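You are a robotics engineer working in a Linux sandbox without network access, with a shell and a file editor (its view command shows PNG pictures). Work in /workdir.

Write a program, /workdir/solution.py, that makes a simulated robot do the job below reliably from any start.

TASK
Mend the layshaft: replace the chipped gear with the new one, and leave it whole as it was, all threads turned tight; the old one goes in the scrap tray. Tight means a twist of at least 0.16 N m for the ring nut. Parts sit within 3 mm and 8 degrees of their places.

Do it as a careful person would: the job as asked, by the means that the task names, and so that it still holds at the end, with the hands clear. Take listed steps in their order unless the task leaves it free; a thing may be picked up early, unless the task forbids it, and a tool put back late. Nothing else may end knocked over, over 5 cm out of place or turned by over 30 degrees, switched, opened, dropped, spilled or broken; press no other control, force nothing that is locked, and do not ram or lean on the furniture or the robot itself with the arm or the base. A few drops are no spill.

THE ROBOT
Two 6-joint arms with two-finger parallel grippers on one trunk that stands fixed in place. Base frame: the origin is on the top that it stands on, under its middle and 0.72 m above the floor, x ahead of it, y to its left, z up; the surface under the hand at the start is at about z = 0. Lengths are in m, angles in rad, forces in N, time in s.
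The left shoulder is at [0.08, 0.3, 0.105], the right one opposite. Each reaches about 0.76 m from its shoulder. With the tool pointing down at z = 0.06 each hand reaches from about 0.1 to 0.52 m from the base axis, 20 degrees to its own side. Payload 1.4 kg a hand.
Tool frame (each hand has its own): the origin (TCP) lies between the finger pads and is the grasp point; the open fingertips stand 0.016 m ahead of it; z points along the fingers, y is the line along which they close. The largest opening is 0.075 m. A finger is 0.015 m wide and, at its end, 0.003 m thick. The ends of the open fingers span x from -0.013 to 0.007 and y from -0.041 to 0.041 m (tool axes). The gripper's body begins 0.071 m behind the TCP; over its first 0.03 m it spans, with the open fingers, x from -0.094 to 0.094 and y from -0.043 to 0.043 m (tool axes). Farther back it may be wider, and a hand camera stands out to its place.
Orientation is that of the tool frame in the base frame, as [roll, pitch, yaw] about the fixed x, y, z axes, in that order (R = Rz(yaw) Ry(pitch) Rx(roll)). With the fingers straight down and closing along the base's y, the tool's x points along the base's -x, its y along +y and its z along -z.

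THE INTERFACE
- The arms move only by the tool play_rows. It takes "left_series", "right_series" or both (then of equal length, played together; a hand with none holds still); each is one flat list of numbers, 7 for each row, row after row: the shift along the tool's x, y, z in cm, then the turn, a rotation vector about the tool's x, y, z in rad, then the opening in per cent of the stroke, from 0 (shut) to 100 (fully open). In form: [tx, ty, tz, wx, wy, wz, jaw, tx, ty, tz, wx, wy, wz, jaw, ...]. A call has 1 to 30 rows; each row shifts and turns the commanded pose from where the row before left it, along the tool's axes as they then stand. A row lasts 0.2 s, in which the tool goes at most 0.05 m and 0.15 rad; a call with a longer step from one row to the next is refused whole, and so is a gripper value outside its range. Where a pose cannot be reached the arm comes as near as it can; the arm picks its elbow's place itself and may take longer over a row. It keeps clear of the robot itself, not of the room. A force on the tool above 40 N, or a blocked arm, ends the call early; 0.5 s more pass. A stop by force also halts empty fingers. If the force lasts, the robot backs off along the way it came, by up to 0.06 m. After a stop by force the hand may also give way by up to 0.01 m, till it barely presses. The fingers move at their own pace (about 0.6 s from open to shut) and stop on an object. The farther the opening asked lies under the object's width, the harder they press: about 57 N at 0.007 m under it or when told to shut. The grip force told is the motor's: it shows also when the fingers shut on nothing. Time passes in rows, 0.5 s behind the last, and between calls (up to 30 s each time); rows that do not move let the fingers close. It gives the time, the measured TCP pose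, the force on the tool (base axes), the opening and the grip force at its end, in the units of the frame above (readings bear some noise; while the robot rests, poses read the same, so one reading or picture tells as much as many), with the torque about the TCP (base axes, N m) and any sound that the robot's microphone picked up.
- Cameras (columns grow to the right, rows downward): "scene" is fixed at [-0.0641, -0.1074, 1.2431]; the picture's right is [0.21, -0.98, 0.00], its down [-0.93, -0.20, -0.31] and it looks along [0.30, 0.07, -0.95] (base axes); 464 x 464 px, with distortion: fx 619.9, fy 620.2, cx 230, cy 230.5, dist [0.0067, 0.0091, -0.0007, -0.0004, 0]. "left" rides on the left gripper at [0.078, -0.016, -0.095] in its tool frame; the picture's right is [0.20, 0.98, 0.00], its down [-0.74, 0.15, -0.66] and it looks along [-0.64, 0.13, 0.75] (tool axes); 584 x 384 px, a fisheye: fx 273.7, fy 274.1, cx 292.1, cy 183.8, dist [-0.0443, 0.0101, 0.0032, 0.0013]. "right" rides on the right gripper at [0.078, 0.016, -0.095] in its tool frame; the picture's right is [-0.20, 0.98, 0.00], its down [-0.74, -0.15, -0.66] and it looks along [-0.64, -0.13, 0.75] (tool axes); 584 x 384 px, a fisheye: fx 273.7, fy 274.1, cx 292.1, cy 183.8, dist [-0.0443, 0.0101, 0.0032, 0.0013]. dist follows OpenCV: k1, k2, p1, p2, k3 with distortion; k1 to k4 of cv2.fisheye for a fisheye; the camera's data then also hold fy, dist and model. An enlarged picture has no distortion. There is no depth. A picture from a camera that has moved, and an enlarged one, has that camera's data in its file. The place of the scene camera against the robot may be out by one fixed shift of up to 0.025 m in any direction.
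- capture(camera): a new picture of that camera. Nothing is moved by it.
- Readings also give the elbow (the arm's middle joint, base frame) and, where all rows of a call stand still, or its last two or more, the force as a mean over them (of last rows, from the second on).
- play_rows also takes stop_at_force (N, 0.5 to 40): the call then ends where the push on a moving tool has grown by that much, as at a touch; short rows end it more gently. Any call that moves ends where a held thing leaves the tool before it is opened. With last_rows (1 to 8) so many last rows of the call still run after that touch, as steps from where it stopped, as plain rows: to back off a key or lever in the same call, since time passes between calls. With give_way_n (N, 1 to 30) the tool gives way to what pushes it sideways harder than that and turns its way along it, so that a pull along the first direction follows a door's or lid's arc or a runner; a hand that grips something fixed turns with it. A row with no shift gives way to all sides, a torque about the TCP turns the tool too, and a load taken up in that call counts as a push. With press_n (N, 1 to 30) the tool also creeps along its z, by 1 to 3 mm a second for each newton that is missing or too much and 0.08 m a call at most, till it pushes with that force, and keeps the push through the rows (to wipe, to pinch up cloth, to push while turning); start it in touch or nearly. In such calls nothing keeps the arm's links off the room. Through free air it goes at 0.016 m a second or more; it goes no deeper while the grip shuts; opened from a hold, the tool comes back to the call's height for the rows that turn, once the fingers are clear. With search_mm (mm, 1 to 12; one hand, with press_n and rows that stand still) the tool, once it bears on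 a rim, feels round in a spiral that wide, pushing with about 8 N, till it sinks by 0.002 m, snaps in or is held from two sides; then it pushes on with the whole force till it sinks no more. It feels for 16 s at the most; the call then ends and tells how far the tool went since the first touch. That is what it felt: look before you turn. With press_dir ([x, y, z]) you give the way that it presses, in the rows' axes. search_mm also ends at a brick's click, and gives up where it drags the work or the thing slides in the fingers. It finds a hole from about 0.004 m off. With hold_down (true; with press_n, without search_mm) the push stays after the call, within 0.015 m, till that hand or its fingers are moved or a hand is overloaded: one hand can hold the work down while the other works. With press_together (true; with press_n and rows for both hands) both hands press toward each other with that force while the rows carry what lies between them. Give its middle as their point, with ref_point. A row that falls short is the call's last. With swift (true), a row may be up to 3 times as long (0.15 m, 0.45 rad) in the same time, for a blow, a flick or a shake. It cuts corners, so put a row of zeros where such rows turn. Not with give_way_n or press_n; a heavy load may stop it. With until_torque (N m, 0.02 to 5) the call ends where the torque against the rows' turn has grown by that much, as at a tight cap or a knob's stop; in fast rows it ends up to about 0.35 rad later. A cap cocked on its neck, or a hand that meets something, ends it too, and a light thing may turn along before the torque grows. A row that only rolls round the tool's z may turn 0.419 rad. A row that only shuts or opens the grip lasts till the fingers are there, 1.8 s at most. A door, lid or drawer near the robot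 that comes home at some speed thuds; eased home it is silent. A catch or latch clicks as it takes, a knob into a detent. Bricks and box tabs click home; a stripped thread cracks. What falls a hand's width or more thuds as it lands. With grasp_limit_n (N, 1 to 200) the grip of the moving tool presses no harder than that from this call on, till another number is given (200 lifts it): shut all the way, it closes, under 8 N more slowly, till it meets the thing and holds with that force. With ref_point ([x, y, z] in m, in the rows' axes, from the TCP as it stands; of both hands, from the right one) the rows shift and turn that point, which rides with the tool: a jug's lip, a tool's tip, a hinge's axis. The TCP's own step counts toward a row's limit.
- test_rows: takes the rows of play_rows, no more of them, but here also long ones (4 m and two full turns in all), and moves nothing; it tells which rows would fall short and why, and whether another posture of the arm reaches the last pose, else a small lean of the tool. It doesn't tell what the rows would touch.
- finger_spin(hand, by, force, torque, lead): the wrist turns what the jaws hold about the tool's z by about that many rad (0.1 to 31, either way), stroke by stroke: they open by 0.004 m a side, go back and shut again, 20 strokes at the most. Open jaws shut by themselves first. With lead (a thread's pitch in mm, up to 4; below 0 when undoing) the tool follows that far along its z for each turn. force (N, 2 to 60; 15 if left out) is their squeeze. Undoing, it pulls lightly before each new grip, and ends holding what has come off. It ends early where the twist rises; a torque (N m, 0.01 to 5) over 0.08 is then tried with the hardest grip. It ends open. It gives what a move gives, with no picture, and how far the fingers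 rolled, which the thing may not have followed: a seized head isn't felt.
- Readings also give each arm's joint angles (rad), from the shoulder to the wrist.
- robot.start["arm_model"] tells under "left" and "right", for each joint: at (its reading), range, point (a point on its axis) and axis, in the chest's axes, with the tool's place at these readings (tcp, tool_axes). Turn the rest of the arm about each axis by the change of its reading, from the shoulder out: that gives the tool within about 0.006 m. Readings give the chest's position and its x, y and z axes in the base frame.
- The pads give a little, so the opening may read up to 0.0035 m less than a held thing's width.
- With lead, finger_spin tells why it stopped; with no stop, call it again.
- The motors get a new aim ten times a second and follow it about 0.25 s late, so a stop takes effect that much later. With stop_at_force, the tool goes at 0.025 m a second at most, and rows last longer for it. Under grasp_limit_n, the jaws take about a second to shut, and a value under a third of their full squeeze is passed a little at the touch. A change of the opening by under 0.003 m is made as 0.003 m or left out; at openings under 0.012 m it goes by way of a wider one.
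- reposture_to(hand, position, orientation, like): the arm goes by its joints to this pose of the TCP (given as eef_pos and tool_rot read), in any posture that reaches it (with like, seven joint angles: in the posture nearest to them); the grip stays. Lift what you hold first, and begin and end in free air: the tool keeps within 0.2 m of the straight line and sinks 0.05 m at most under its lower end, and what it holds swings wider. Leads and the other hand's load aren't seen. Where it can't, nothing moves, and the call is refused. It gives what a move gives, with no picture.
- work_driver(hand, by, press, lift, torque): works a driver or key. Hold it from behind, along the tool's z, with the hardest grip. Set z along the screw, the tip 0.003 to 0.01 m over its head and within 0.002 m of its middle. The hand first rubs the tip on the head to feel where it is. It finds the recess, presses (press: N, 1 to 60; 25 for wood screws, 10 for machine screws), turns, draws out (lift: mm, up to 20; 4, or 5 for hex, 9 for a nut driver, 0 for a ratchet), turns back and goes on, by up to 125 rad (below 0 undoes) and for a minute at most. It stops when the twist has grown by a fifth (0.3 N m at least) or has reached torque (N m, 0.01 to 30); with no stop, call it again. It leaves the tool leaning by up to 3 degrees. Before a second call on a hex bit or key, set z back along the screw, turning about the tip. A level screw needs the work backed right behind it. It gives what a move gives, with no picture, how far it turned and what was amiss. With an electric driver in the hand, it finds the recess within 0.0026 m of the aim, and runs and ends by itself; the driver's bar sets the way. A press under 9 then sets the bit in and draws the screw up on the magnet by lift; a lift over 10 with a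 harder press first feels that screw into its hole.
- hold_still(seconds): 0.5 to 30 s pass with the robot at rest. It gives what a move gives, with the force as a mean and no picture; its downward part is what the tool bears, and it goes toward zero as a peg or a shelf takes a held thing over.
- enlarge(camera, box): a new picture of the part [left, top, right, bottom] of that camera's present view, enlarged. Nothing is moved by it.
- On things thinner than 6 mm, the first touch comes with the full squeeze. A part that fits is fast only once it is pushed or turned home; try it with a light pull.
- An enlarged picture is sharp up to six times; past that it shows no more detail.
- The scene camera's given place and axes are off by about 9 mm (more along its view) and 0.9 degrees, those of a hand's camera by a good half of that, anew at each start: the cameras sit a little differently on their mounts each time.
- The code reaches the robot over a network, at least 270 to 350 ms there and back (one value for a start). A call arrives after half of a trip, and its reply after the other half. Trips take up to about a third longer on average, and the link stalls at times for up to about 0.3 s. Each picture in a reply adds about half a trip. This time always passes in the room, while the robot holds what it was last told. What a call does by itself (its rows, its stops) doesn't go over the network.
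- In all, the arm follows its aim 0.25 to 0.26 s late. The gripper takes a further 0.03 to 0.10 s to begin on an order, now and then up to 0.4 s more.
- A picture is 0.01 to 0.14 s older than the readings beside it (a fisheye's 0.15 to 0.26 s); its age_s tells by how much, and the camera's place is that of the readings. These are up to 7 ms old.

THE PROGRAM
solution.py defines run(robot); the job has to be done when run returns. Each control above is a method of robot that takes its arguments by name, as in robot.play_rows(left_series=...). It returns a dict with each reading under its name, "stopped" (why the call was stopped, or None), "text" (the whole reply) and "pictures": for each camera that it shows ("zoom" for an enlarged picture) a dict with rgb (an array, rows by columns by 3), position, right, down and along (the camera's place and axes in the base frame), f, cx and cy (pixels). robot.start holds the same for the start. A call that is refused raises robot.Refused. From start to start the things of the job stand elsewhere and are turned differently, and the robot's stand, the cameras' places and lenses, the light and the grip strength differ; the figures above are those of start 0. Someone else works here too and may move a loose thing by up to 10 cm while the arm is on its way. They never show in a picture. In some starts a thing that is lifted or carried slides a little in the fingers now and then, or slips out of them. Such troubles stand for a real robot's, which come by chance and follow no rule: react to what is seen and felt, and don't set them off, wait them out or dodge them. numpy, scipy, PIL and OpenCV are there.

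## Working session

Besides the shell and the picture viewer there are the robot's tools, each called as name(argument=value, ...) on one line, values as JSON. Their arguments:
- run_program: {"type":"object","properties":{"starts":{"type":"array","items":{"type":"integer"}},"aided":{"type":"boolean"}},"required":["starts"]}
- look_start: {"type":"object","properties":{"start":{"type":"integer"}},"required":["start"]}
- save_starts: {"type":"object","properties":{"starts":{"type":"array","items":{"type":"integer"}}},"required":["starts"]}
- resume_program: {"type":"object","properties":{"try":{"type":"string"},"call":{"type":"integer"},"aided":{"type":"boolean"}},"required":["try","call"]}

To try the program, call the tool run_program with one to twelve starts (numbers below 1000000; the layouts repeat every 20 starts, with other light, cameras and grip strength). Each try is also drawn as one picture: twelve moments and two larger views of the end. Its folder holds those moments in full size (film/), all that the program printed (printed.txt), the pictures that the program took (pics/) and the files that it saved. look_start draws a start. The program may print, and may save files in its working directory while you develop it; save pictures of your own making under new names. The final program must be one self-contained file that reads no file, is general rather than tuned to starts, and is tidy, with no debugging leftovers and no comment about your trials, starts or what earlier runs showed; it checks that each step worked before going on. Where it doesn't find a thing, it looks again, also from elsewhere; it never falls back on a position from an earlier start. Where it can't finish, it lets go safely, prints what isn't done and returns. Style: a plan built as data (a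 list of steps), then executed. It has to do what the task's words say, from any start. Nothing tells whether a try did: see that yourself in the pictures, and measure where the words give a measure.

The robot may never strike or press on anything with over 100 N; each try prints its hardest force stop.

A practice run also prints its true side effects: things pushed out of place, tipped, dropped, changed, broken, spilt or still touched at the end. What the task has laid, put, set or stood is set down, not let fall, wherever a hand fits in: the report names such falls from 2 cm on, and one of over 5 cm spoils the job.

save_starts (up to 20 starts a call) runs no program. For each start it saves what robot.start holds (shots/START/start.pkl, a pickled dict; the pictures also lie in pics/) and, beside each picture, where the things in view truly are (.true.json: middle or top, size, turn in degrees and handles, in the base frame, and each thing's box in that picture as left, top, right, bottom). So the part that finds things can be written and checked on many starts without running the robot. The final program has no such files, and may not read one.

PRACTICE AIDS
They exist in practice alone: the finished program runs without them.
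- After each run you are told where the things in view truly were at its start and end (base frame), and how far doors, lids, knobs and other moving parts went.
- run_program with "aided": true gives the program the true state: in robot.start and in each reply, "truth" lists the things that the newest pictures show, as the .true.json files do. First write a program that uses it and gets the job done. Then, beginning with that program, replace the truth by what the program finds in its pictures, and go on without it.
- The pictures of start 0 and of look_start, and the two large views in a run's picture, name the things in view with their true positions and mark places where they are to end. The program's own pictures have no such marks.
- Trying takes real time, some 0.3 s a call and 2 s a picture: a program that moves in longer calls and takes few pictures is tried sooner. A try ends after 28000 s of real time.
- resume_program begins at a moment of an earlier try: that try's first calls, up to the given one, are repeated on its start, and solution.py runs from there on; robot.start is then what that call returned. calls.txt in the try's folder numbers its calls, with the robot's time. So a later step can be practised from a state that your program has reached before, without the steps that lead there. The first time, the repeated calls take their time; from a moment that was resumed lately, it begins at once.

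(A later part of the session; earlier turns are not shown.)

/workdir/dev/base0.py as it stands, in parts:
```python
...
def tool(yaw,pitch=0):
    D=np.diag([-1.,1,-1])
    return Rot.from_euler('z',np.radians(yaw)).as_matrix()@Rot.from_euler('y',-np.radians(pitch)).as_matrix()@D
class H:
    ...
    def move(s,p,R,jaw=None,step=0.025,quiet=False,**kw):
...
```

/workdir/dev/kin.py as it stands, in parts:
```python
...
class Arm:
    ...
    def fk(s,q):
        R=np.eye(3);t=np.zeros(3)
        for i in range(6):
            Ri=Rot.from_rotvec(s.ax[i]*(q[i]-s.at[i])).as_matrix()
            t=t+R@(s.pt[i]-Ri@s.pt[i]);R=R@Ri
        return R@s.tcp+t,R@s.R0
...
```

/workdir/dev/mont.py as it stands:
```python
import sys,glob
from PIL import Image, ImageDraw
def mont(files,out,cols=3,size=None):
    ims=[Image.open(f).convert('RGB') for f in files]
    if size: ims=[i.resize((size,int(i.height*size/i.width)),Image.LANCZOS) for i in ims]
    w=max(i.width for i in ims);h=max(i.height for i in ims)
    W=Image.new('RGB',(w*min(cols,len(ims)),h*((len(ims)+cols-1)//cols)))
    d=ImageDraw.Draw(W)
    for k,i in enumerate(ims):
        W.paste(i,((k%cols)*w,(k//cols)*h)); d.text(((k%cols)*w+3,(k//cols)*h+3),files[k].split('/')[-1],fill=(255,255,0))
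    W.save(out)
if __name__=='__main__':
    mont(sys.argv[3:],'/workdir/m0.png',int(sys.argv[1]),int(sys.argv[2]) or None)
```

View /workdir/m0.png

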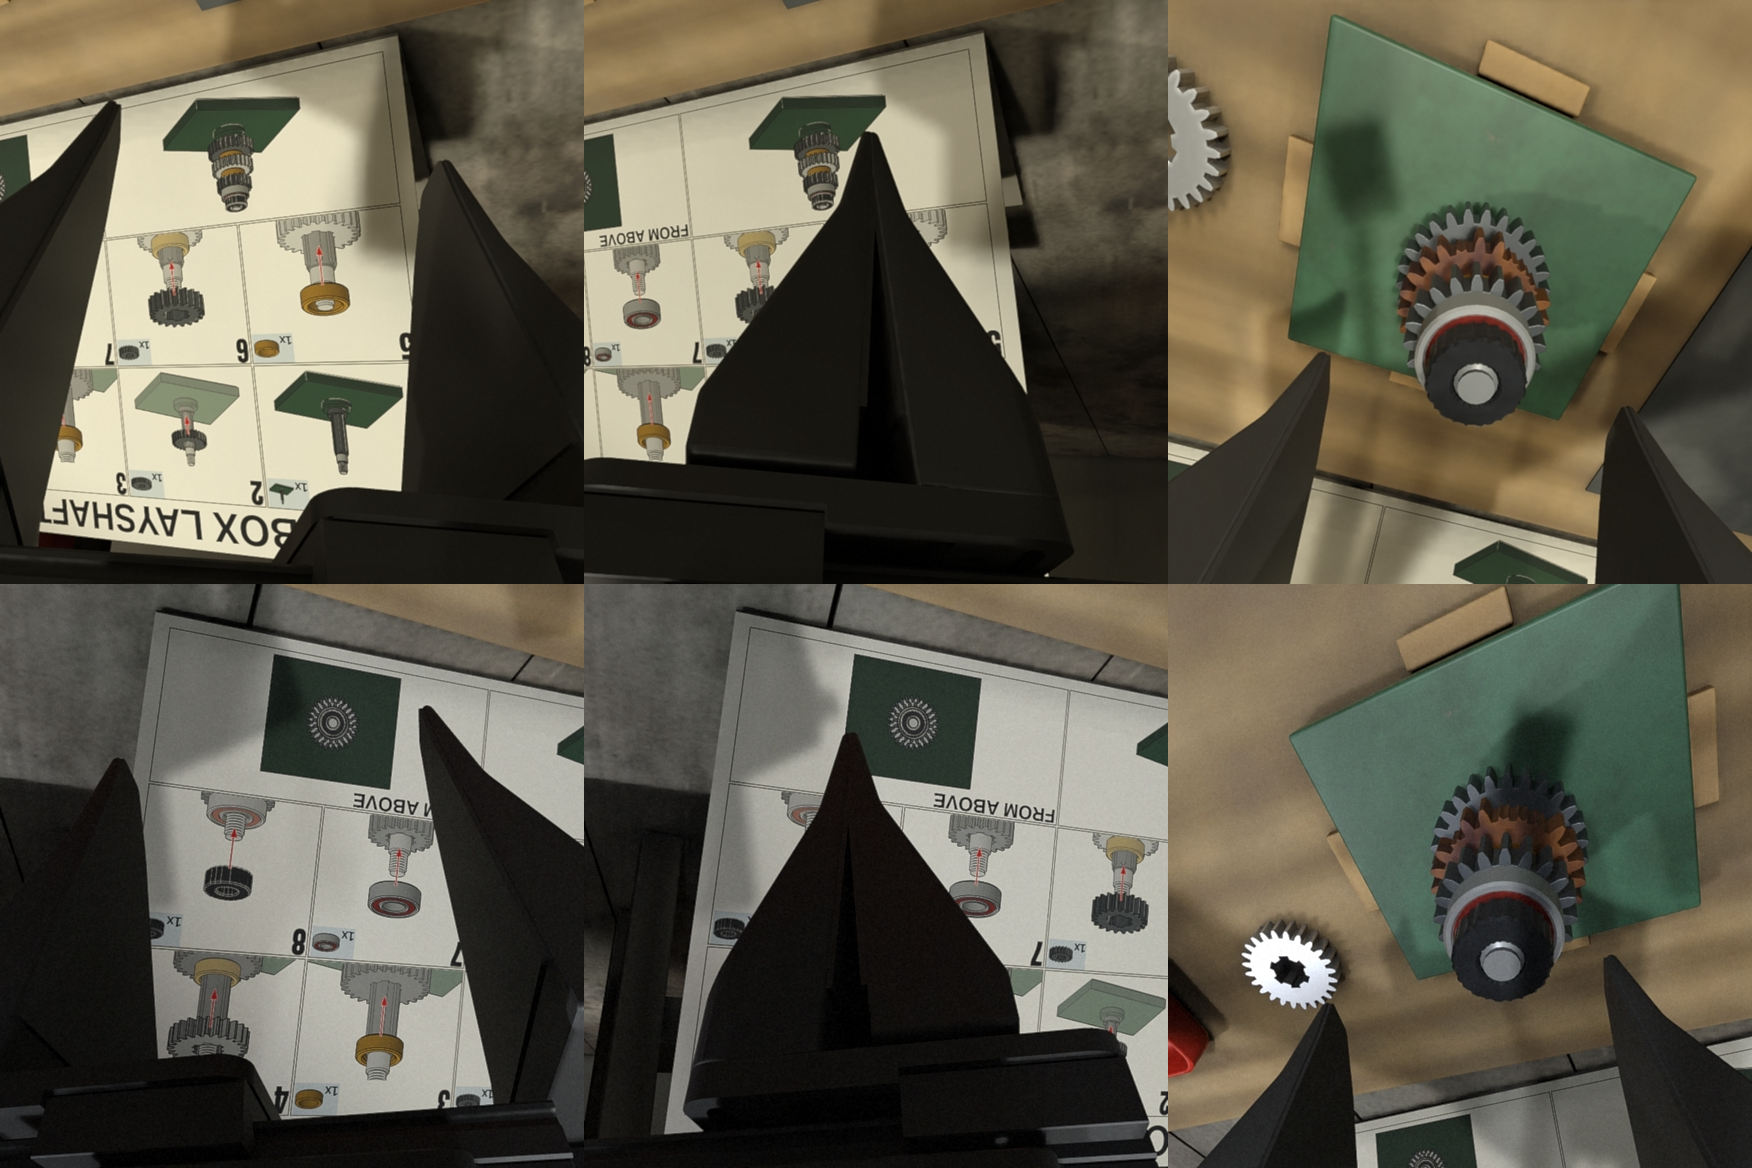

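```bash
cd /workdir; cat > dev/vis.py <<'EOF'
import numpy as np, cv2
from scipy.spatial.transform import Rotation as Rot
from scipy.optimize import least_squares
from scipy.ndimage import map_coordinates, gaussian_filter1d
def pose(p=(0,0,0),R=np.eye(3)):
    T=np.eye(4);T[:3,:3]=R;T[:3,3]=p;return T
def inv(T): return pose(-T[:3,:3].T@T[:3,3],T[:3,:3].T)
def twist(x): return pose(x[:3],Rot.from_rotvec(x[3:6]).as_matrix())
def untwist(T): return np.r_[T[:3,3],Rot.from_matrix(T[:3,:3]).as_rotvec()]
def app(T,X): return np.asarray(X)@T[:3,:3].T+T[:3,3]
class View:
    def __init__(s,p):
        s.rgb=np.asarray(p['rgb']);s.img=s.rgb.astype(np.float32)
        s.f=np.array([p['f'],p.get('fy',p['f'])]);s.c=np.array([p['cx'],p['cy']])
        s.model=p.get('model');s.dist=np.array(p.get('dist',[0]*5),float)
        s.T=pose(p['position'],Rot.from_matrix(np.c_[p['right'],p['down'],p['along']]).as_matrix())
    def project(s,Xc):
        Xc=np.asarray(Xc,float)
        if s.model=='fisheye':
            r=np.hypot(Xc[...,0],Xc[...,1])+1e-12;t=np.arctan2(r,Xc[...,2]);k=s.dist;t2=t*t
            u=Xc[...,:2]*(t*(1+t2*(k[0]+t2*(k[1]+t2*(k[2]+t2*k[3]))))/r)[...,None]
        else:
            u=Xc[...,:2]/np.maximum(Xc[...,2:],1e-4)
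            if s.model:
                r2=np.minimum((u*u).sum(-1,keepdims=True),2);u=u*(1+r2*(s.dist[0]+r2*s.dist[1]))
        return u*s.f+s.c
    def sample(s,uv,img=None):
        img=s.img if img is None else img
        sh=uv.shape[:-1];m=uv.reshape(-1,2).astype(np.float32)
        n=len(m);w=1000;m=np.r_[m,np.zeros((-n%w,2),np.float32)].reshape(-1,w,2)
        o=cv2.remap(img,m[...,0],m[...,1],cv2.INTER_LINEAR,borderValue=(np.nan,)*3)
        return o.reshape((-1,)+img.shape[2:])[:n].reshape(sh+img.shape[2:])
def readT(r,side): return pose(r[side+'_eef_pos'],Rot.from_euler('xyz',r[side+'_tool_rot']).as_matrix())
def plate_pts(C,zt,hx=.06,hy=.07):
    P=[];D=[]
    for n,h,l in (((1,0),hx,hy),((-1,0),hx,hy),((0,1),hy,hx),((0,-1),hy,hx)):
        n=np.r_[n,0.];t=np.array([-n[1],n[0],0])
        s=np.linspace(-l+.004,l-.004,40);z=zt
        if C@n>h: z=.0125;s=s[abs(s)>.03]
        P.append(n*h+np.outer(s,t)+[0,0,z]);D.append(np.tile(n,(len(s),1)))
    return np.vstack(P),np.vstack(D)
def normals(v,W2C,P,D,Tn):
    uv=v.project(app(W2C,P));t=v.project(app(W2C,P+1e-4*Tn))-uv
    n=np.c_[-t[:,1],t[:,0]];n/=np.linalg.norm(n,axis=1)[:,None]
    o=v.project(app(W2C,P+1e-4*D))-uv
    return uv,n*np.sign((n*o).sum(1))[:,None]
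def plate_edges(v,T,L,zt):
    P,D=plate_pts(T[:3,3],zt)
    uv,n=normals(v,inv(T),P,D,np.cross([0,0,1],D))
    s=np.arange(-L-4,L+4.1,.5)
    pr=v.sample(uv[:,None]+s[None,:,None]*n[:,None])
    pr=np.nan_to_num(pr)
    c=(pr[...,1]-pr[...,0])/(pr[...,1]+pr[...,0]+20)
    g=-gaussian_filter1d(c,2.5,axis=1,order=1);g[:,:8]=0;g[:,-8:]=0
    k=np.clip(g.argmax(1),8,len(s)-9);i=np.arange(len(k))
    a,b,d=g[i,k-1],g[i,k],g[i,k+1]
    off=s[k]+.5*np.clip(.5*(a-d)/np.minimum(a-2*b+d,-1e-9),-1,1)
    ok=(c[i,k-7]>.05)&(c[i,k+7]<-.02)&(c[i,k-7]-c[i,k+7]>.15)
    return P[ok],(uv+off[:,None]*n)[ok],n[ok]
def ring_edges(v,T,z,r,L,sign=-1,N=48):
    a=np.arange(N)*2*np.pi/N;D=np.c_[np.cos(a),np.sin(a),0*a];P=D*r+[0,0,z]
    uv,n=normals(v,inv(T),P,D,np.cross([0,0,1],D))
    s=np.arange(-L-3,L+3.1,.5)
    pr=np.nan_to_num(v.sample(uv[:,None]+s[None,:,None]*n[:,None])).mean(-1)
    g=sign*gaussian_filter1d(pr,1.5,axis=1,order=1);g[:,:6]=0;g[:,-6:]=0
    k=np.clip(g.argmax(1),6,len(s)-7);i=np.arange(len(k))
    a,b,d=g[i,k-1],g[i,k],g[i,k+1]
    off=s[k]+.5*np.clip(.5*(a-d)/np.minimum(a-2*b+d,-1e-9),-1,1)
    ok=b>1
    return P[ok],(uv+off[:,None]*n)[ok],n[ok]
def fit(v,T,obs,scale):
    def f(x):
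        W=inv(T@twist(x))
        return np.concatenate([((w.project(app(W,P))-uv)*n).sum(1) for w,(P,uv,n) in obs]+[x*[20,20,20,2,2,2]])
    r=least_squares(f,np.zeros(6),loss='cauchy',f_scale=scale,x_scale=[1e-3]*3+[1e-2]*3)
    return T@twist(r.x),r.fun[:-6]
EOF
cat > dev/t1.py <<'EOF'
import pickle,sys;sys.path.insert(0,'dev')
from vis import *
np.set_printoptions(precision=2,suppress=True,linewidth=200)
ims=[]
for s,side,S in ((3,'left',[.32,.05,0]),(8,'right',[.27,-.05,0])):
    st,log=pickle.load(open(f'runs/005_start{s}/log.pkl','rb'))
    for k,(tag,r,raw,z) in enumerate(log):
        if tag[0]=='f':continue
        v=View(z);w=View(raw);T0=inv(pose(S))@v.T;T=T0
        for L,sc in ((25,5),(15,2)):
            T,res=fit(v,T,[(w,plate_edges(w,T,L,.025))],sc)
        for L,sc in ((10,2),(4,.5),(3,.3)):
            T,res=fit(v,T,[(v,plate_edges(v,T,L,.025))],sc)
        n0=len(res)
        Tr=inv(pose(S))@readT(r,side);Tt=T@inv(T0)@Tr
        top=v.project(app(inv(T),[0,0,.126]))
        P,uv,n=ring_edges(v,T,.126,.0046,8)
        e=least_squares(lambda x:((v.project(app(inv(T),(P-[0,0,.126])*x[2]/4.6+[x[0]/1e3,x[1]/1e3,.126]))-uv)*n).sum(1),[0,0,4.6],loss='cauchy',f_scale=.5).x
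        print(k,tag,n0,'%.2f'%np.median(abs(res)),'dp',(Tt[:3,3]-Tr[:3,3])*1e3,'drot',np.degrees(Rot.from_matrix(Tt[:3,:3]@Tr[:3,:3].T).as_rotvec()),'top',e,np.array(r[side+'_joint angles'])[[0,1,3,4,5,6]])
        if k in(8,12,19):
            im=v.rgb.copy()
            for u in v.project(app(inv(T),np.r_[plate_pts(T[:3,3],.025)[0],P])): cv2.circle(im,(int(round(u[0])),int(round(u[1]))),1,(255,0,255),-1)
            ims.append(im)
cv2.imwrite('m0.png',np.vstack([np.hstack(ims[:3]),np.hstack(ims[3:])])[...,::-1])
EOF
python3 dev/t1.py
```

```text
4 a 91 0.09 dp [ 0.54 -5.86 -4.66] drot [ 0.45  0.68 -2.48] top [-2.5  -0.25  4.64] [ 0.76  0.3   1.24  1.34  1.56 -0.03]
5 p 96 0.11 dp [ 2.37 -4.33 -4.97] drot [ 0.03  1.01 -2.27] top [-2.2   0.17  4.79] [ 0.77  0.36  1.24  1.36  1.57 -0.02]
6 p 135 0.12 dp [ 4.29 -3.17 -6.41] drot [-0.9   1.54 -1.92] top [-1.26  1.19  4.87] [ 0.77  0.53  1.07  1.53  1.57 -0.01]
7 p 124 0.14 dp [ 3.71 -2.19 -5.88] drot [-0.53  1.35 -2.1 ] top [-2.03  0.15  4.84] [0.72 0.53 1.09 1.53 1.57 0.37]
8 p 121 0.11 dp [ 5.14  0.42 -5.27] drot [-0.53  1.56 -2.19] top [-1.2  -0.58  4.92] [0.68 0.48 1.13 1.53 1.57 0.85]
9 p 133 0.22 dp [ 3.24  3.59 -5.45] drot [-0.43  1.63 -2.17] top [-0.82 -1.26  4.9 ] [0.65 0.39 1.26 1.5  1.57 1.34]
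10 p 130 0.14 dp [ 1.31  7.08 -5.22] drot [-0.68  1.56 -1.99] top [-0.51 -0.76  4.93] [0.64 0.3  1.38 1.46 1.57 1.78]
11 p 138 0.22 dp [ 4.57  4.79 -4.96] drot [-0.48  1.53 -1.92] top [-0.64 -1.09  4.92] [0.65 0.38 1.26 1.49 1.57 1.35]
12 p 122 0.13 dp [ 6.2   2.06 -4.71] drot [-0.63  1.46 -1.85] top [-1.19 -0.43  4.93] [0.67 0.46 1.16 1.51 1.57 0.85]
13 p 125 0.11 dp [ 4.97 -1.13 -5.36] drot [-0.51  1.29 -1.8 ] top [-2.04  0.01  4.84] [0.72 0.52 1.09 1.52 1.57 0.37]
14 p 125 0.12 dp [ 4.95 -1.04 -5.42] drot [-0.56  1.31 -1.81] top [-1.99  0.14  4.85] [0.72 0.52 1.09 1.52 1.57 0.37]
15 p 111 0.13 dp [ 0.17 -5.29 -7.73] drot [-0.42  1.8  -1.87] top [-0.65  0.87  4.79] [ 0.83  0.51  1.11  1.52  1.57 -0.57]
16 p 105 0.15 dp [-3.49 -4.47 -7.93] drot [-0.55  1.9  -1.87] top [-0.12  1.55  4.93] [ 0.87  0.45  1.16  1.53  1.57 -1.04]
17 p 112 0.13 dp [-5.83 -2.14 -8.73] drot [-0.79  2.39 -1.87] top [1.43 1.71 4.74] [ 0.89  0.34  1.32  1.48  1.57 -1.56]
18 p 98 0.12 dp [-4.64 -5.54 -7.73] drot [-0.57  1.86 -2.18] top [-0.16  1.56  4.9 ] [ 0.87  0.44  1.18  1.51  1.57 -1.06]
19 p 107 0.12 dp [-0.36 -5.94 -7.  ] drot [-0.56  1.82 -2.19] top [-0.47  1.1   4.78] [ 0.83  0.51  1.1   1.53  1.57 -0.56]
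20 p 79 0.16 dp [-1.02 -6.42 -4.36] drot [ 1.    0.17 -2.41] top [-3.65 -0.21  3.98] [ 0.77  0.2   1.47  1.14  1.56 -0.02]
21 p 44 0.07 dp [-11.61 -13.94  -4.17] drot [ 4.19 -3.4   0.09] top [5.18 2.48 8.71] [ 0.76 -0.05  1.8   0.78  1.56 -0.02]
22 p 76 0.12 dp [-0.2  -5.4  -3.91] drot [ 1.16 -0.15 -2.03] top [-4.14 -1.12  2.93] [ 0.76  0.18  1.49  1.11  1.56 -0.02]
23 b 79 0.13 dp [ 0.09 -5.3  -4.61] drot [ 1.05  0.12 -2.11] top [-3.7  -0.17  3.98] [ 0.76  0.19  1.48  1.13  1.56 -0.02]
24 b 79 0.13 dp [-0.65 -5.39 -4.21] drot [ 1.1  -0.13 -2.02] top [-4.03 -0.3   3.66] [ 0.76  0.18  1.48  1.12  1.56 -0.02]
25 b 82 0.10 dp [-1.48 -6.65 -4.58] drot [ 1.15 -0.08 -2.22] top [-4.25 -1.07  2.85] [ 0.76  0.19  1.48  1.13  1.56 -0.02]
26 b 75 0.10 dp [-0.95 -5.98 -4.42] drot [ 0.87 -0.01 -2.33] top [-3.38  0.54  4.24] [ 0.77  0.18  1.49  1.12  1.57 -0.01]
27 b 77 0.15 dp [-1.22 -6.81 -4.66] drot [ 1.24 -0.01 -2.24] top [-4.08 -0.65  3.61] [ 0.77  0.2   1.47  1.13  1.57 -0.01]
28 b 79 0.12 dp [-0.74 -6.47 -4.18] drot [ 1.22 -0.01 -2.24] top [-3.85 -0.47  3.75] [ 0.76  0.19  1.48  1.12  1.57 -0.02]
4 a 96 0.16 dp [ 0.26 -8.49 -1.93] drot [-6.49 -2.38 -0.91] top [-3.63  1.46  3.79] [0.88 0.15 1.42 1.29 1.59 0.08]
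5 p 103 0.18 dp [ 1.45 -9.74 -0.74] drot [-6.22 -2.47 -0.36] top [-2.93  0.39  4.44] [0.87 0.22 1.42 1.32 1.59 0.08]
6 p 119 0.13 dp [  5.59 -10.3    0.96] drot [-5.27 -2.13  0.65] top [-1.41 -0.75  4.88] [0.86 0.39 1.28 1.47 1.58 0.08]
7 p 119 0.16 dp [ 2.96 -9.08 -0.49] drot [-5.72 -2.02  0.74] top [-2.42  0.2   4.7 ] [0.81 0.38 1.3  1.47 1.57 0.46]
8 p 114 0.14 dp [ 3.   -9.35 -2.38] drot [-5.34 -1.42  0.72] top [-1.92 -0.34  4.81] [0.76 0.31 1.38 1.46 1.57 0.93]
9 p 103 0.14 dp [ 4.32 -7.56 -4.76] drot [-5.78 -1.18  0.68] top [-1.16  1.25  4.87] [0.74 0.23 1.47 1.45 1.57 1.44]
10 p 91 0.14 dp [ 7.47 -8.   -5.35] drot [-5.64 -0.32  0.47] top [0.74 1.52 4.89] [0.74 0.15 1.57 1.42 1.57 1.88]
11 p 98 0.15 dp [ 4.55 -7.74 -4.16] drot [-5.7  -1.13  0.5 ] top [-0.96  1.22  4.89] [0.74 0.22 1.48 1.44 1.57 1.44]
12 p 111 0.12 dp [ 4.43 -9.99 -2.15] drot [-5.37 -1.48  0.32] top [-1.78 -0.04  4.84] [0.76 0.31 1.37 1.46 1.57 0.94]
13 p 117 0.16 dp [ 4.2  -9.99 -0.18] drot [-5.82 -1.99  0.31] top [-2.4   0.41  4.67] [0.81 0.36 1.32 1.46 1.57 0.46]
14 p 120 0.11 dp [  6.53 -11.94   0.74] drot [-5.24 -2.03  0.33] top [-1.45 -0.96  4.87] [0.86 0.39 1.27 1.47 1.57 0.07]
15 p 107 0.12 dp [  9.56 -12.78   2.38] drot [-5.02 -2.08  0.44] top [-0.17 -1.56  4.86] [ 0.93  0.37  1.31  1.47  1.57 -0.46]
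16 p 112 0.10 dp [ 10.54 -14.15   2.72] drot [-4.73 -2.41  0.39] top [-0.08 -2.09  4.77] [ 0.98  0.31  1.37  1.46  1.57 -0.94]
17 p 120 0.21 dp [ 11.77 -11.09   2.46] drot [-5.54 -2.32  0.43] top [ 1.29 -0.87  5.86] [ 1.01  0.23  1.48  1.44  1.57 -1.43]
18 p 112 0.13 dp [  9.48 -12.36   2.62] drot [-4.86 -2.38  0.69] top [ 0.08 -1.65  4.85] [ 0.98  0.3   1.37  1.46  1.57 -0.95]
19 p 107 0.10 dp [  7.99 -11.93   2.14] drot [-4.87 -2.16  0.73] top [-0.29 -1.77  4.83] [ 0.94  0.36  1.31  1.47  1.57 -0.46]
20 p 80 0.15 dp [-0.17 -9.87 -3.29] drot [-6.38 -2.56 -1.41] top [-2.93 -0.72  4.55] [0.88 0.07 1.62 1.12 1.6  0.09]
21 p 11 0.07 dp [ 92.63  93.76 -98.78] drot [-6.52 12.39 -2.37] top [0.  0.  4.6] [ 0.89 -0.18  1.93  0.79  1.63  0.09]
22 p 78 0.13 dp [-0.84 -9.89 -3.32] drot [-6.2  -2.63 -1.31] top [-3.92  1.3   2.78] [0.87 0.05 1.63 1.1  1.61 0.08]
23 b 79 0.16 dp [  1.95 -11.64  -3.92] drot [-5.95 -2.41 -1.53] top [-3.32 -0.36  4.35] [0.88 0.07 1.61 1.12 1.6  0.08]
24 b 79 0.16 dp [ -0.01 -10.1   -3.85] drot [-5.96 -2.52 -1.23] top [-3.06 -0.86  4.58] [0.88 0.06 1.62 1.11 1.6  0.09]
25 b 23 0.11 dp [ 3.69 -2.7  -3.14] drot [-3.15 -1.42  0.64] top [-0.1   0.26  5.1 ] [0.87 0.06 1.62 1.12 1.6  0.08]
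26 b 79 0.15 dp [-1.08 -9.36 -3.07] drot [-6.43 -2.88 -1.26] top [-2.25 -0.91  5.18] [0.88 0.06 1.62 1.11 1.61 0.09]
27 b 77 0.12 dp [  0.84 -11.23  -3.61] drot [-5.96 -2.54 -1.53] top [-3.38 -0.47  4.33] [0.87 0.06 1.62 1.11 1.59 0.08]
28 b 79 0.13 dp [  0.55 -10.76  -3.36] drot [-6.16 -2.57 -1.52] top [-2.48 -0.78  3.91] [0.88 0.06 1.63 1.1  1.6  0.09]
```

```bash
cd /workdir; cat > dev/t2.py <<'EOF'
import pickle,sys;sys.path.insert(0,'dev')
from vis import *
from kin import Arm
np.set_printoptions(precision=2,suppress=True,linewidth=200)
D=[]
ZT=.028
for s,side,S in ((3,'left',[.32,.05,0]),(8,'right',[.27,-.05,0])):
    st,log=pickle.load(open(f'runs/005_start{s}/log.pkl','rb'))
    for k,(tag,r,raw,z) in enumerate(log):
        if tag[0]=='f' or k==21 or (s==8 and k==25):continue
        v=View(z);w=View(raw);T0=inv(pose(S))@v.T;T=T0
        for L,sc in ((25,5),(15,2)):
            T,res=fit(v,T,[(w,plate_edges(w,T,L,ZT))],sc)
        for L,sc in ((10,2),(4,.5),(3,.3)):
            T,res=fit(v,T,[(v,plate_edges(v,T,L,ZT))],sc)
        for L,sc in ((10,2),(3,.5)):
            o=[(v,plate_edges(v,T,4,ZT)),(v,ring_edges(v,T,.126,.0048,L))]
            T,res=fit(v,T,o,sc)
        D.append((s,side,S,st,r,v,T,o[0][1],o[1][1]))
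def F(g,d,x):
    s,side,S,st,r,v,T,(P,uv,n),(Q,uv2,n2)=d
    W=inv(T@twist(x*[1e-3,1e-3,1e-3,1e-2,1e-2,1e-2]))
    P=P*[g[0]/60,g[1]/70,1];P[:,2]=np.where(P[:,2]>.02,g[2],g[3])/1e3
    Q=Q*[g[4]/4.8,g[4]/4.8,1]
    return np.r_[((v.project(app(W,P))-uv)*n).sum(1),((v.project(app(W,Q))-uv2)*n2).sum(1)]
from scipy.sparse import lil_matrix
g0=np.array([60,70,28,12.5,4.8])
N=[len(F(g0,d,np.zeros(6))) for d in D];M=lil_matrix((sum(N)+1,5+6*len(D)));M[:,:5]=1;c=0
for i,n in enumerate(N): M[c:c+n,5+6*i:11+6*i]=1;c+=n
r=least_squares(lambda x:np.concatenate([F(x[:5],d,x[5+6*i:11+6*i]) for i,d in enumerate(D)]+[[(x[0]+x[1]-130)*10]]),np.r_[g0,np.zeros(6*len(D))],jac_sparsity=M,loss='soft_l1',f_scale=.3,max_nfev=60,x_scale='jac')
print(r.x[:5],np.median(abs(r.fun)),np.mean(abs(r.fun)))
for s0 in (3,8):
    E=[(d,d[6]@twist(r.x[5+6*i:11+6*i]*[1e-3,1e-3,1e-3,1e-2,1e-2,1e-2])) for i,d in enumerate(D) if d[0]==s0]
    side=E[0][0][1];S=E[0][0][2];A=Arm(E[0][0][3]['arm_model'][side])
    Q=[np.array(d[4][side+'_joint angles'])[[0,1,3,4,5,6]] for d,T in E]
    Tr=[readT(d[4],side) for d,T in E]
    print('fk vs read',np.array([untwist(inv(t)@pose(*A.fk(q)))*[1e3,1e3,1e3,57,57,57] for q,t in zip(Q,Tr)]).std(0))
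    mount=inv(Tr[0])@E[0][0][5].T
    def res(x):
        o=[]
        for (d,T),q,t in zip(E,Q,Tr):
            Tp=t@inv(pose(*A.fk(q)))@pose(*A.fk(q+x[:6]))@twist(x[6:12])
            Tm=pose(S)@T@inv(mount)
            e=np.r_[(Tm[:3,3]-Tp[:3,3])*1e3,np.degrees(Rot.from_matrix(Tm[:3,:3]@Tp[:3,:3].T).as_rotvec())]
            o.append(e)
        return np.array(o)
    f=least_squares(lambda x:np.r_[(res(x)*[1,1,1,3,3,3]).ravel(),x[:6]/.05,x[6:9]/.004,x[9:]/.01],np.zeros(12))
    print(np.degrees(f.x[:6]),f.x[6:9]*1e3,np.degrees(f.x[9:]));print(res(f.x))
EOF
python3 dev/t2.py
```

```text
[60.   70.   27.24 21.6   5.05] 0.172130905655769 0.2943440656796893
fk vs read [0.28 0.28 0.31 0.07 0.05 0.07]
[-0.75  0.58  0.46  0.03 -1.65 -2.75] [-6.29 -2.41 -1.11] [-0.01 -0.34  0.15]
[[-0.57 -0.18 -0.01  0.02  0.11 -0.27]
 [ 0.16  0.29 -0.04 -0.06  0.02  0.07]
 [ 1.04  0.22  0.15 -0.06 -0.11  0.22]
 [-0.13 -0.32  0.26  0.06 -0.17 -0.02]
 [-0.35 -0.68 -0.06  0.07 -0.06 -0.07]
 [-0.71 -0.62  0.14  0.01  0.01 -0.03]
 [-0.23  0.28  0.22 -0.03 -0.06  0.14]
 [ 0.4   0.26  0.6  -0.07 -0.12  0.25]
 [ 0.72  0.72  0.92  0.01 -0.12  0.26]
 [ 0.55  0.88  0.28  0.03 -0.05  0.26]
 [ 0.56  0.78  0.3   0.03 -0.04  0.24]
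 [ 0.94  0.45 -0.91  0.02  0.06  0.27]
 [ 0.21  0.59 -0.65  0.07  0.08  0.24]
 [ 0.33  0.15 -0.52 -0.14  0.01  0.36]
 [-0.64 -0.36 -0.97 -0.01  0.06  0.09]
 [-0.18 -0.37 -0.19  0.01  0.01 -0.1 ]
 [-0.76 -0.64 -0.66  0.08  0.06 -0.41]
 [ 0.24  0.64  0.38  0.05 -0.06 -0.2 ]
 [ 0.59  0.55 -0.25  0.1   0.12 -0.17]
 [ 0.08  0.47  0.36  0.07 -0.06 -0.16]
 [-0.74 -0.69 -0.1   0.17 -0.05 -0.27]
 [-0.35 -0.73  0.02  0.1  -0.1  -0.07]
 [-0.75 -0.92 -0.18  0.22 -0.09 -0.23]
 [-0.52 -0.8   0.9   0.11 -0.12 -0.31]]
fk vs read [0.22 0.29 0.23 0.06 0.06 0.06]
[ 0.25  2.25 -1.08  1.93  4.85 -0.08] [ 3.01  0.34 -7.63] [ 0.01 -0.17 -0.01]
[[-0.94  0.74 -0.08 -0.2   0.24  0.36]
 [-0.32  0.99  0.77 -0.38  0.07  0.17]
 [ 0.63  0.85  1.22  0.2  -0.34  0.07]
 [-0.29  0.54  1.39 -0.04 -0.17  0.13]
 [-0.72  0.69  1.13 -0.1  -0.07  0.15]
 [-0.73  0.4   0.12 -0.04  0.06  0.16]
 [ 0.   -0.82 -0.26 -0.08  0.28 -0.18]
 [-0.32  0.49  0.74  0.15 -0.04 -0.03]
 [ 0.86 -0.35  1.5   0.08 -0.13 -0.04]
 [ 1.03 -0.45  1.5   0.   -0.17 -0.23]
 [ 1.33 -0.6   1.12  0.11 -0.2  -0.21]
 [ 1.46 -0.49  1.16  0.33 -0.22 -0.14]
 [ 0.93 -1.82 -0.2   0.22  0.15 -0.16]
 [-1.09  0.5  -0.4  -0.94 -0.3  -0.15]
 [-0.13 -0.2   0.16  0.27 -0.07  0.18]
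 [-0.05  0.49  0.77  0.25 -0.14  0.13]
 [ 0.33  0.12 -2.09  0.09  0.16 -0.03]
 [-0.37  0.57 -1.2   0.03  0.05  0.21]
 [ 0.24 -1.36 -1.91 -0.    0.14 -0.07]
 [-0.3   0.63 -1.9   0.09  0.16  0.1 ]
 [ 0.22  0.07 -1.38  0.17  0.11  0.07]
 [-0.26  1.12 -0.49 -0.58 -0.04 -0.2 ]
 [ 1.    0.35 -1.16  0.08  0.11 -0.15]]
```

```bash
cd /workdir
cat dev/base0.py > solution.py; cat >> solution.py <<'EOF'
def run(robot):
    T={t['name']:t for t in robot.start['truth'] if 'centre' in t}
    S=np.array(T['splined shaft']['centre']);S[2]=0
    log=[]
    L=H(robot,'left');R=H(robot,'right')
    for h,sg in ((L,1),(R,-1)):
        h.last=robot.hold_still(seconds=0.5)
        h.move(np.r_[0.30,0.25*sg,0.13],tool(-80*sg,0),quiet=True)
        h.move(np.r_[0.30,0.25,0.09] if sg>0 else np.r_[0.23,-0.2,0.09],tool(-80*sg,0),quiet=True)
    L.last=R.last
    L.move(np.r_[0.21,0.2,0.07],tool(-90,0),quiet=True)
    for h in (L,R):
        h.last=robot.hold_still(seconds=0.5)
        for j in (100,66,33,0):
            h.move(*h.pose(),jaw=j,quiet=True)
            z=robot.enlarge(camera=h.side,box=[200,90,390,280])
            log.append((h.side,h.last,z['pictures']['zoom']))
        h.move(*h.pose(),jaw=100,quiet=True)
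        for b in ([180,105,260,185],[330,105,410,185]):
            z=robot.enlarge(camera=h.side,box=b)
            log.append((h.side,h.last,z['pictures']['zoom']))
    R.move(np.r_[0.38,-0.2,0.12],tool(50,0),quiet=True)
    p=robot.start['pictures']['scene']
    d=R.pose()[0]-p['position']
    u,v=p['cx']+p['f']*d@p['right']/(d@p['along']), p['cy']+p['f']*d@p['down']/(d@p['along'])
    for yaw in (50,-40):
        R.move(np.r_[0.38,-0.2,0.12],tool(yaw,0),quiet=True)
        z=robot.enlarge(camera='scene',box=[int(u-70),int(v-110),int(u+70),int(v+30)])
        log.append(('scene',R.last,z['pictures']['zoom']))
    pickle.dump((robot.start,log),open('log.pkl','wb'))
EOF
```

```text
(no output)
```

run_program(starts=[10], aided=true)

```text
start 10: the program ran to its end; ended at 43 s after 36 calls; force stops 0; side effects: none; picture: runs/006_start10/film.png
truly, at the start (base frame, m): large gear middle [0.32, 0.05, 0.052], turned -90.0 degrees; new gear middle [0.425, -0.099, 0.018], turned 23.0 degrees; small gear middle [0.32, 0.05, 0.096], turned -90.0 degrees; bronze spacer middle [0.32, 0.05, 0.063], turned -90.0 degrees; bronze spacer middle [0.32, 0.05, 0.085], turned -90.0 degrees; shaft bearing middle [0.32, 0.05, 0.108], turned -90.0 degrees; ring nut middle [0.32, 0.05, 0.119], turned -90.0 degrees; chipped gear middle [0.32, 0.05, 0.074], turned -90.0 degrees; scrap tray top [0.34, -0.24, 0.016], turned -90.0 degrees; scrap tray middle [0.34, -0.24, 0.026], turned -90.0 degrees; gearbox board middle [0.325, 0.05, 0.01], turned -90.0 degrees; splined shaft middle [0.32, 0.05, 0.069], turned -90.0 degrees; mudguard middle [0.503, -0.598, 0.069], turned -90.0 degrees; leaflet middle [0.613, -0.04, 0.133], turned -96.0 degrees; old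 engine middle [0.336, -0.706, 0.132], turned -90.0 degrees; polish pot middle [0.656, -0.645, 0.015], turned -90.0 degrees
truly, at the end (base frame, m): large gear middle [0.32, 0.05, 0.052], turned -90.0 degrees; new gear middle [0.425, -0.099, 0.018], turned 23.0 degrees; small gear middle [0.32, 0.05, 0.096], turned -90.0 degrees; bronze spacer middle [0.32, 0.05, 0.063], turned -90.0 degrees; bronze spacer middle [0.32, 0.05, 0.085], turned -90.0 degrees; shaft bearing middle [0.32, 0.05, 0.108], turned -90.0 degrees; ring nut middle [0.32, 0.05, 0.119], turned -90.0 degrees; chipped gear middle [0.32, 0.05, 0.074], turned -90.0 degrees; scrap tray top [0.34, -0.24, 0.016], turned -90.0 degrees; scrap tray middle [0.34, -0.24, 0.026], turned -90.0 degrees; splined shaft middle [0.32, 0.05, 0.069], turned -90.0 degrees; gearbox board middle [0.325, 0.05, 0.01], turned -90.0 degrees; leaflet middle [0.613, -0.04, 0.133], turned -96.0 degrees; mudguard middle [0.503, -0.598, 0.069], turned -90.0 degrees
```

```bash
cd /workdir; f=($(ls runs/006_start10/pics/*zoom.png)); python3 dev/mont.py 4 440 ${f[0]} ${f[3]} ${f[4]} ${f[5]} ${f[6]} ${f[9]} ${f[12]} ${f[13]}
```

```text
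(no output)
```

View /workdir/m0.png

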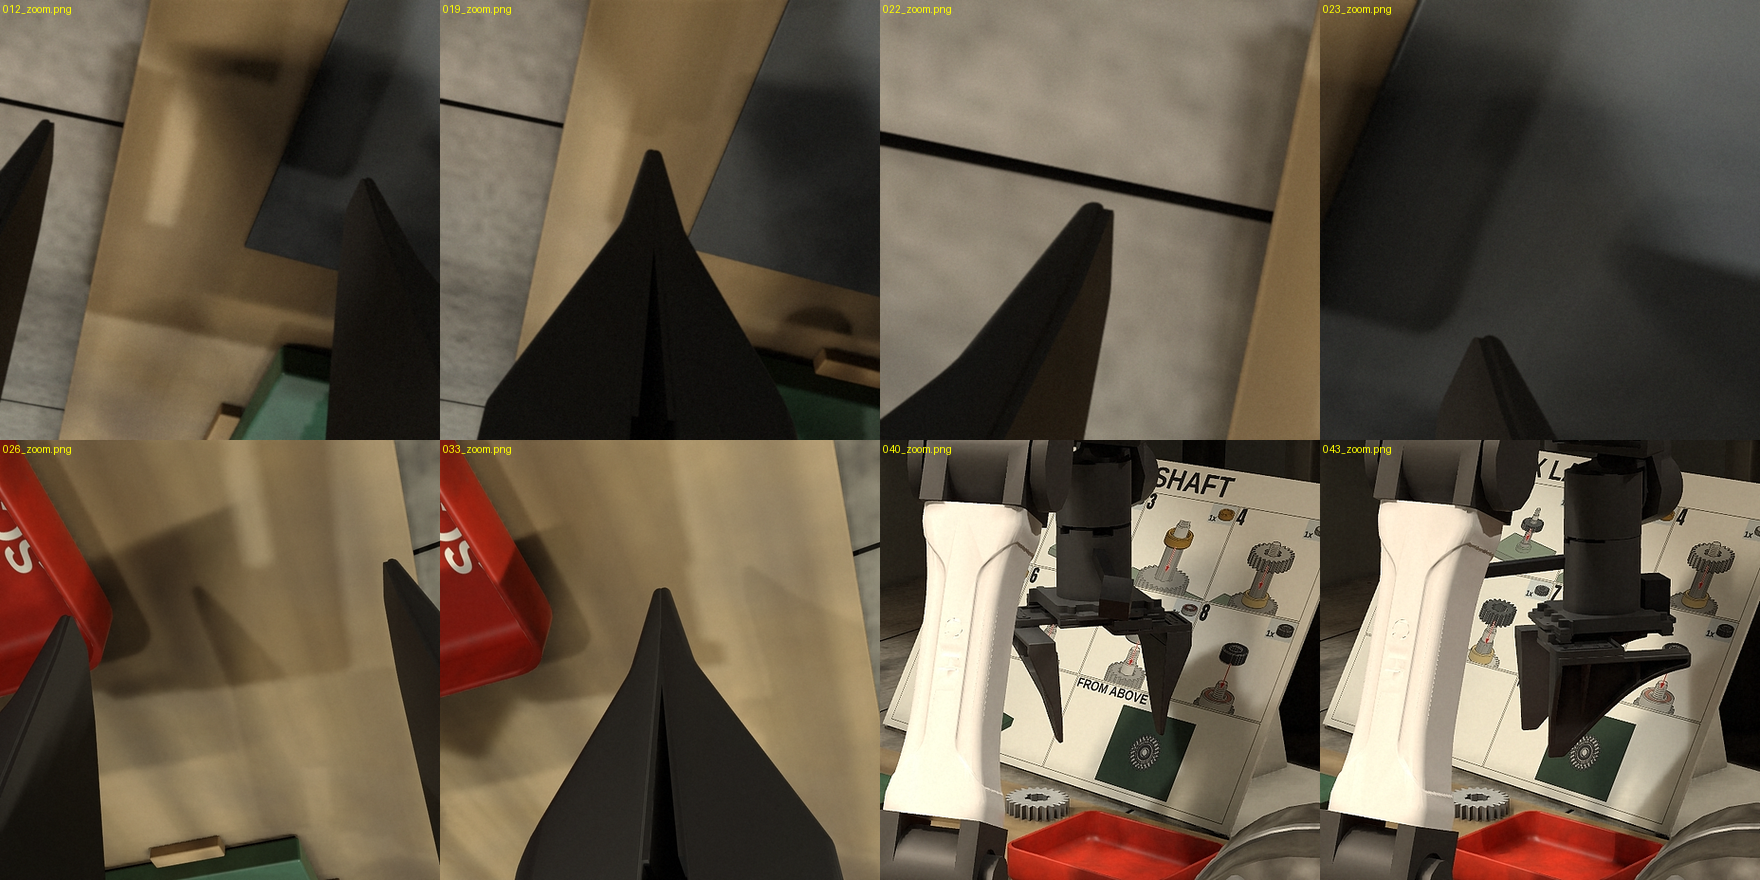

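```bash
cd /workdir; cat > dev/t3.py <<'EOF'
import pickle,sys;sys.path.insert(0,'dev')
from vis import *
np.set_printoptions(precision=2,suppress=True,linewidth=200)
st,log=pickle.load(open('runs/006_start10/log.pkl','rb'))
tiles=[]
for k,(side,r,z) in enumerate(log[:12]):
    v=View(z);M=inv(readT(r,side))@v.T;w=r[side+'_width']
    row=[]
    for sg in (-1,1):
        u=v.project(app(inv(M),[.006,sg*w/2,.016]))
        sc=v.f[0]/700
        if not(0<u[0]<584):continue
        A=np.array([[sc/2.5,0,u[0]-110*sc/2.5],[0,sc/2.5,u[1]-80*sc/2.5]])
        t=cv2.warpAffine(v.rgb,A,(220,220),flags=cv2.INTER_CUBIC|cv2.WARP_INVERSE_MAP)
        t=(255*(t/255.)**.6).astype(np.uint8)
        cv2.drawMarker(t,(110,80),(255,0,255),0,8);cv2.putText(t,f'{k} {sg}',(2,14),0,.5,(255,255,0));tiles.append(t)
while len(tiles)%7:tiles.append(tiles[0]*0)
cv2.imwrite('m0.png',np.vstack([np.hstack(tiles[i:i+7]) for i in range(0,len(tiles),7)])[...,::-1])
EOF
python3 dev/t3.py
```

```text
(no output)
```

View /workdir/m0.png

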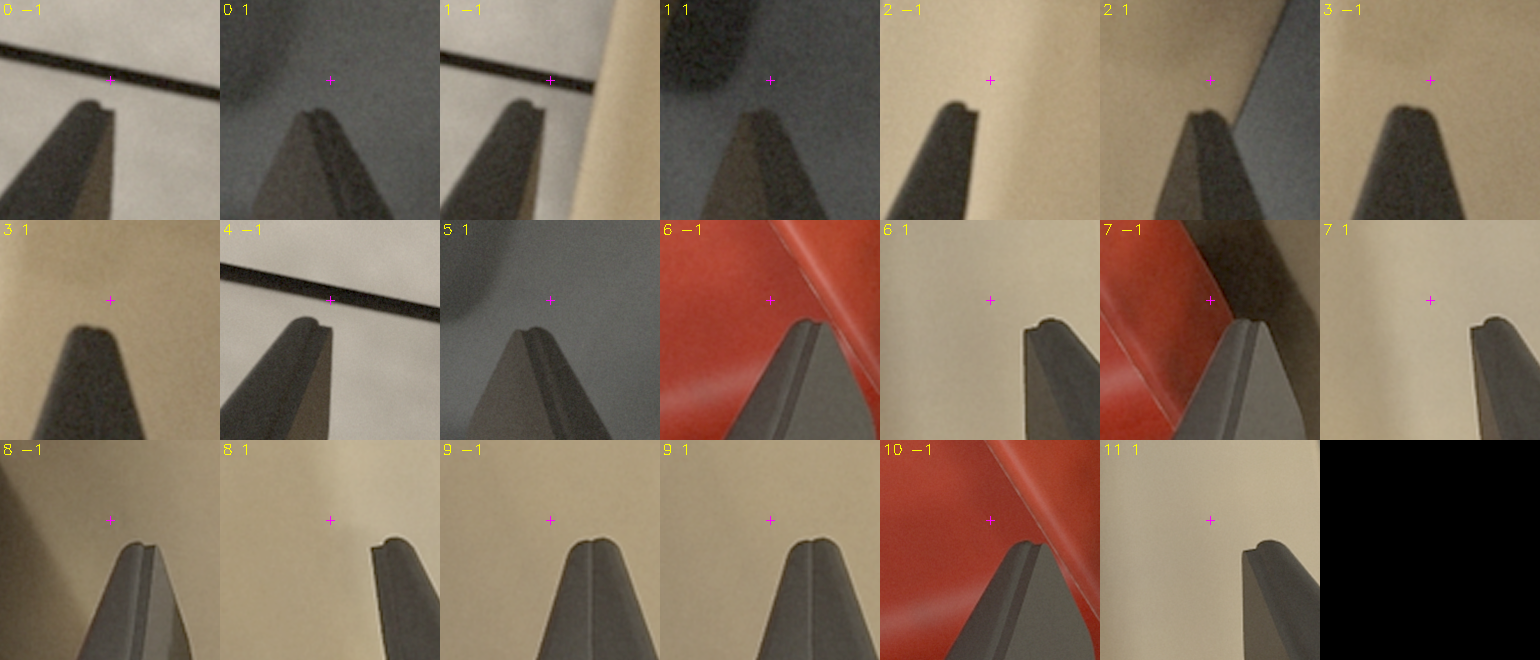

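```bash
cd /workdir; cat > dev/t4.py <<'EOF'
import pickle,sys;sys.path.insert(0,'dev')
from vis import *
np.set_printoptions(precision=2,suppress=True,linewidth=200)
st,log=pickle.load(open('runs/006_start10/log.pkl','rb'))
picks={(0,-1):(115,110),(0,1):(82,112),(1,-1):(106,110),(1,1):(85,112),(2,-1):(98,112),(2,1):(90,114),(3,1):(93,112),(4,-1):(113,107),(5,1):(78,111),
(6,-1):(169,103),(6,1):(144,109),(7,-1):(163,102),(7,1):(150,108),(8,-1):(155,105),(8,1):(151,107),(9,1):(150,105),(10,-1):(166,103),(11,1):(142,110)}
for hand,ks in (('left',range(6)),('right',range(6,12))):
    obs=[]
    for (k,sg),(a,b) in picks.items():
        if k not in ks:continue
        side,r,z=log[k];v=View(z);M=inv(readT(r,side))@v.T;w=r[side+'_width'];sc=v.f[0]/700/2.5
        X=np.array([.006,sg*w/2,.016]);u=v.project(app(inv(M),X))
        obs.append((v,M,X,u+sc*np.array([a-110,b-80]),sc))
    f=least_squares(lambda x:np.concatenate([(v.project(app(inv(pose(x/1e3)@M),X))-u)/sc for v,M,X,u,sc in obs]),np.zeros(3))
    print(hand,f.x,f.fun)
    for k,sg in ([(0,-1),(0,1),(1,-1),(2,-1)] if hand=='left' else [(6,1),(6,-1),(7,1),(8,1)]):
        side,r,z=log[k];v=View(z);M=pose(f.x/1e3)@inv(readT(r,side))@v.T;w=r[side+'_width']
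        # rectify onto the inner face and onto the front face
        zz,xx=np.mgrid[-30:22:.1,-30:14:.1]
        a=v.sample(v.project(app(inv(M),np.stack([xx,0*xx+sg*w*500,zz],-1)/1e3)))
        zz,yy=np.mgrid[-30:22:.1,-6:18:.1]
        b=v.sample(v.project(app(inv(M),np.stack([0*yy+6,sg*(w*500+yy),zz],-1)/1e3)))
        t=(255*(np.nan_to_num(np.hstack([a,b]))/255)**.6).astype(np.uint8)
        for x in range(0,440,50):t[::4,x]=(255,0,255)
        for x in range(450,680,50):t[::4,x]=(0,255,255)
        for y in range(0,520,50):t[y,::4]=(255,0,255)
        cv2.imwrite(f'/tmp/f{hand}{k}{sg}.png',t[...,::-1])
EOF
python3 dev/t4.py; python3 dev/mont.py 2 0 /tmp/fleft0-1.png /tmp/fleft01.png /tmp/fright61.png /tmp/fright6-1.png
```

```text
left [ 4.5   0.23 -2.23] [-3.19  5.05 -1.57 -4.83 -0.1   3.55  0.02 -3.65  2.23  0.23 -0.19 -4.39  1.88 -1.11 -1.26  7.97  2.35 -3.85]
right [ 4.19 -2.66 -1.79] [-3.41 -0.42 -1.43  0.13 -0.84  1.52 -3.1  -0.14  3.69 -0.38  0.06 -0.2   4.91  0.7  -0.43 -0.36  0.55 -0.8 ]
```

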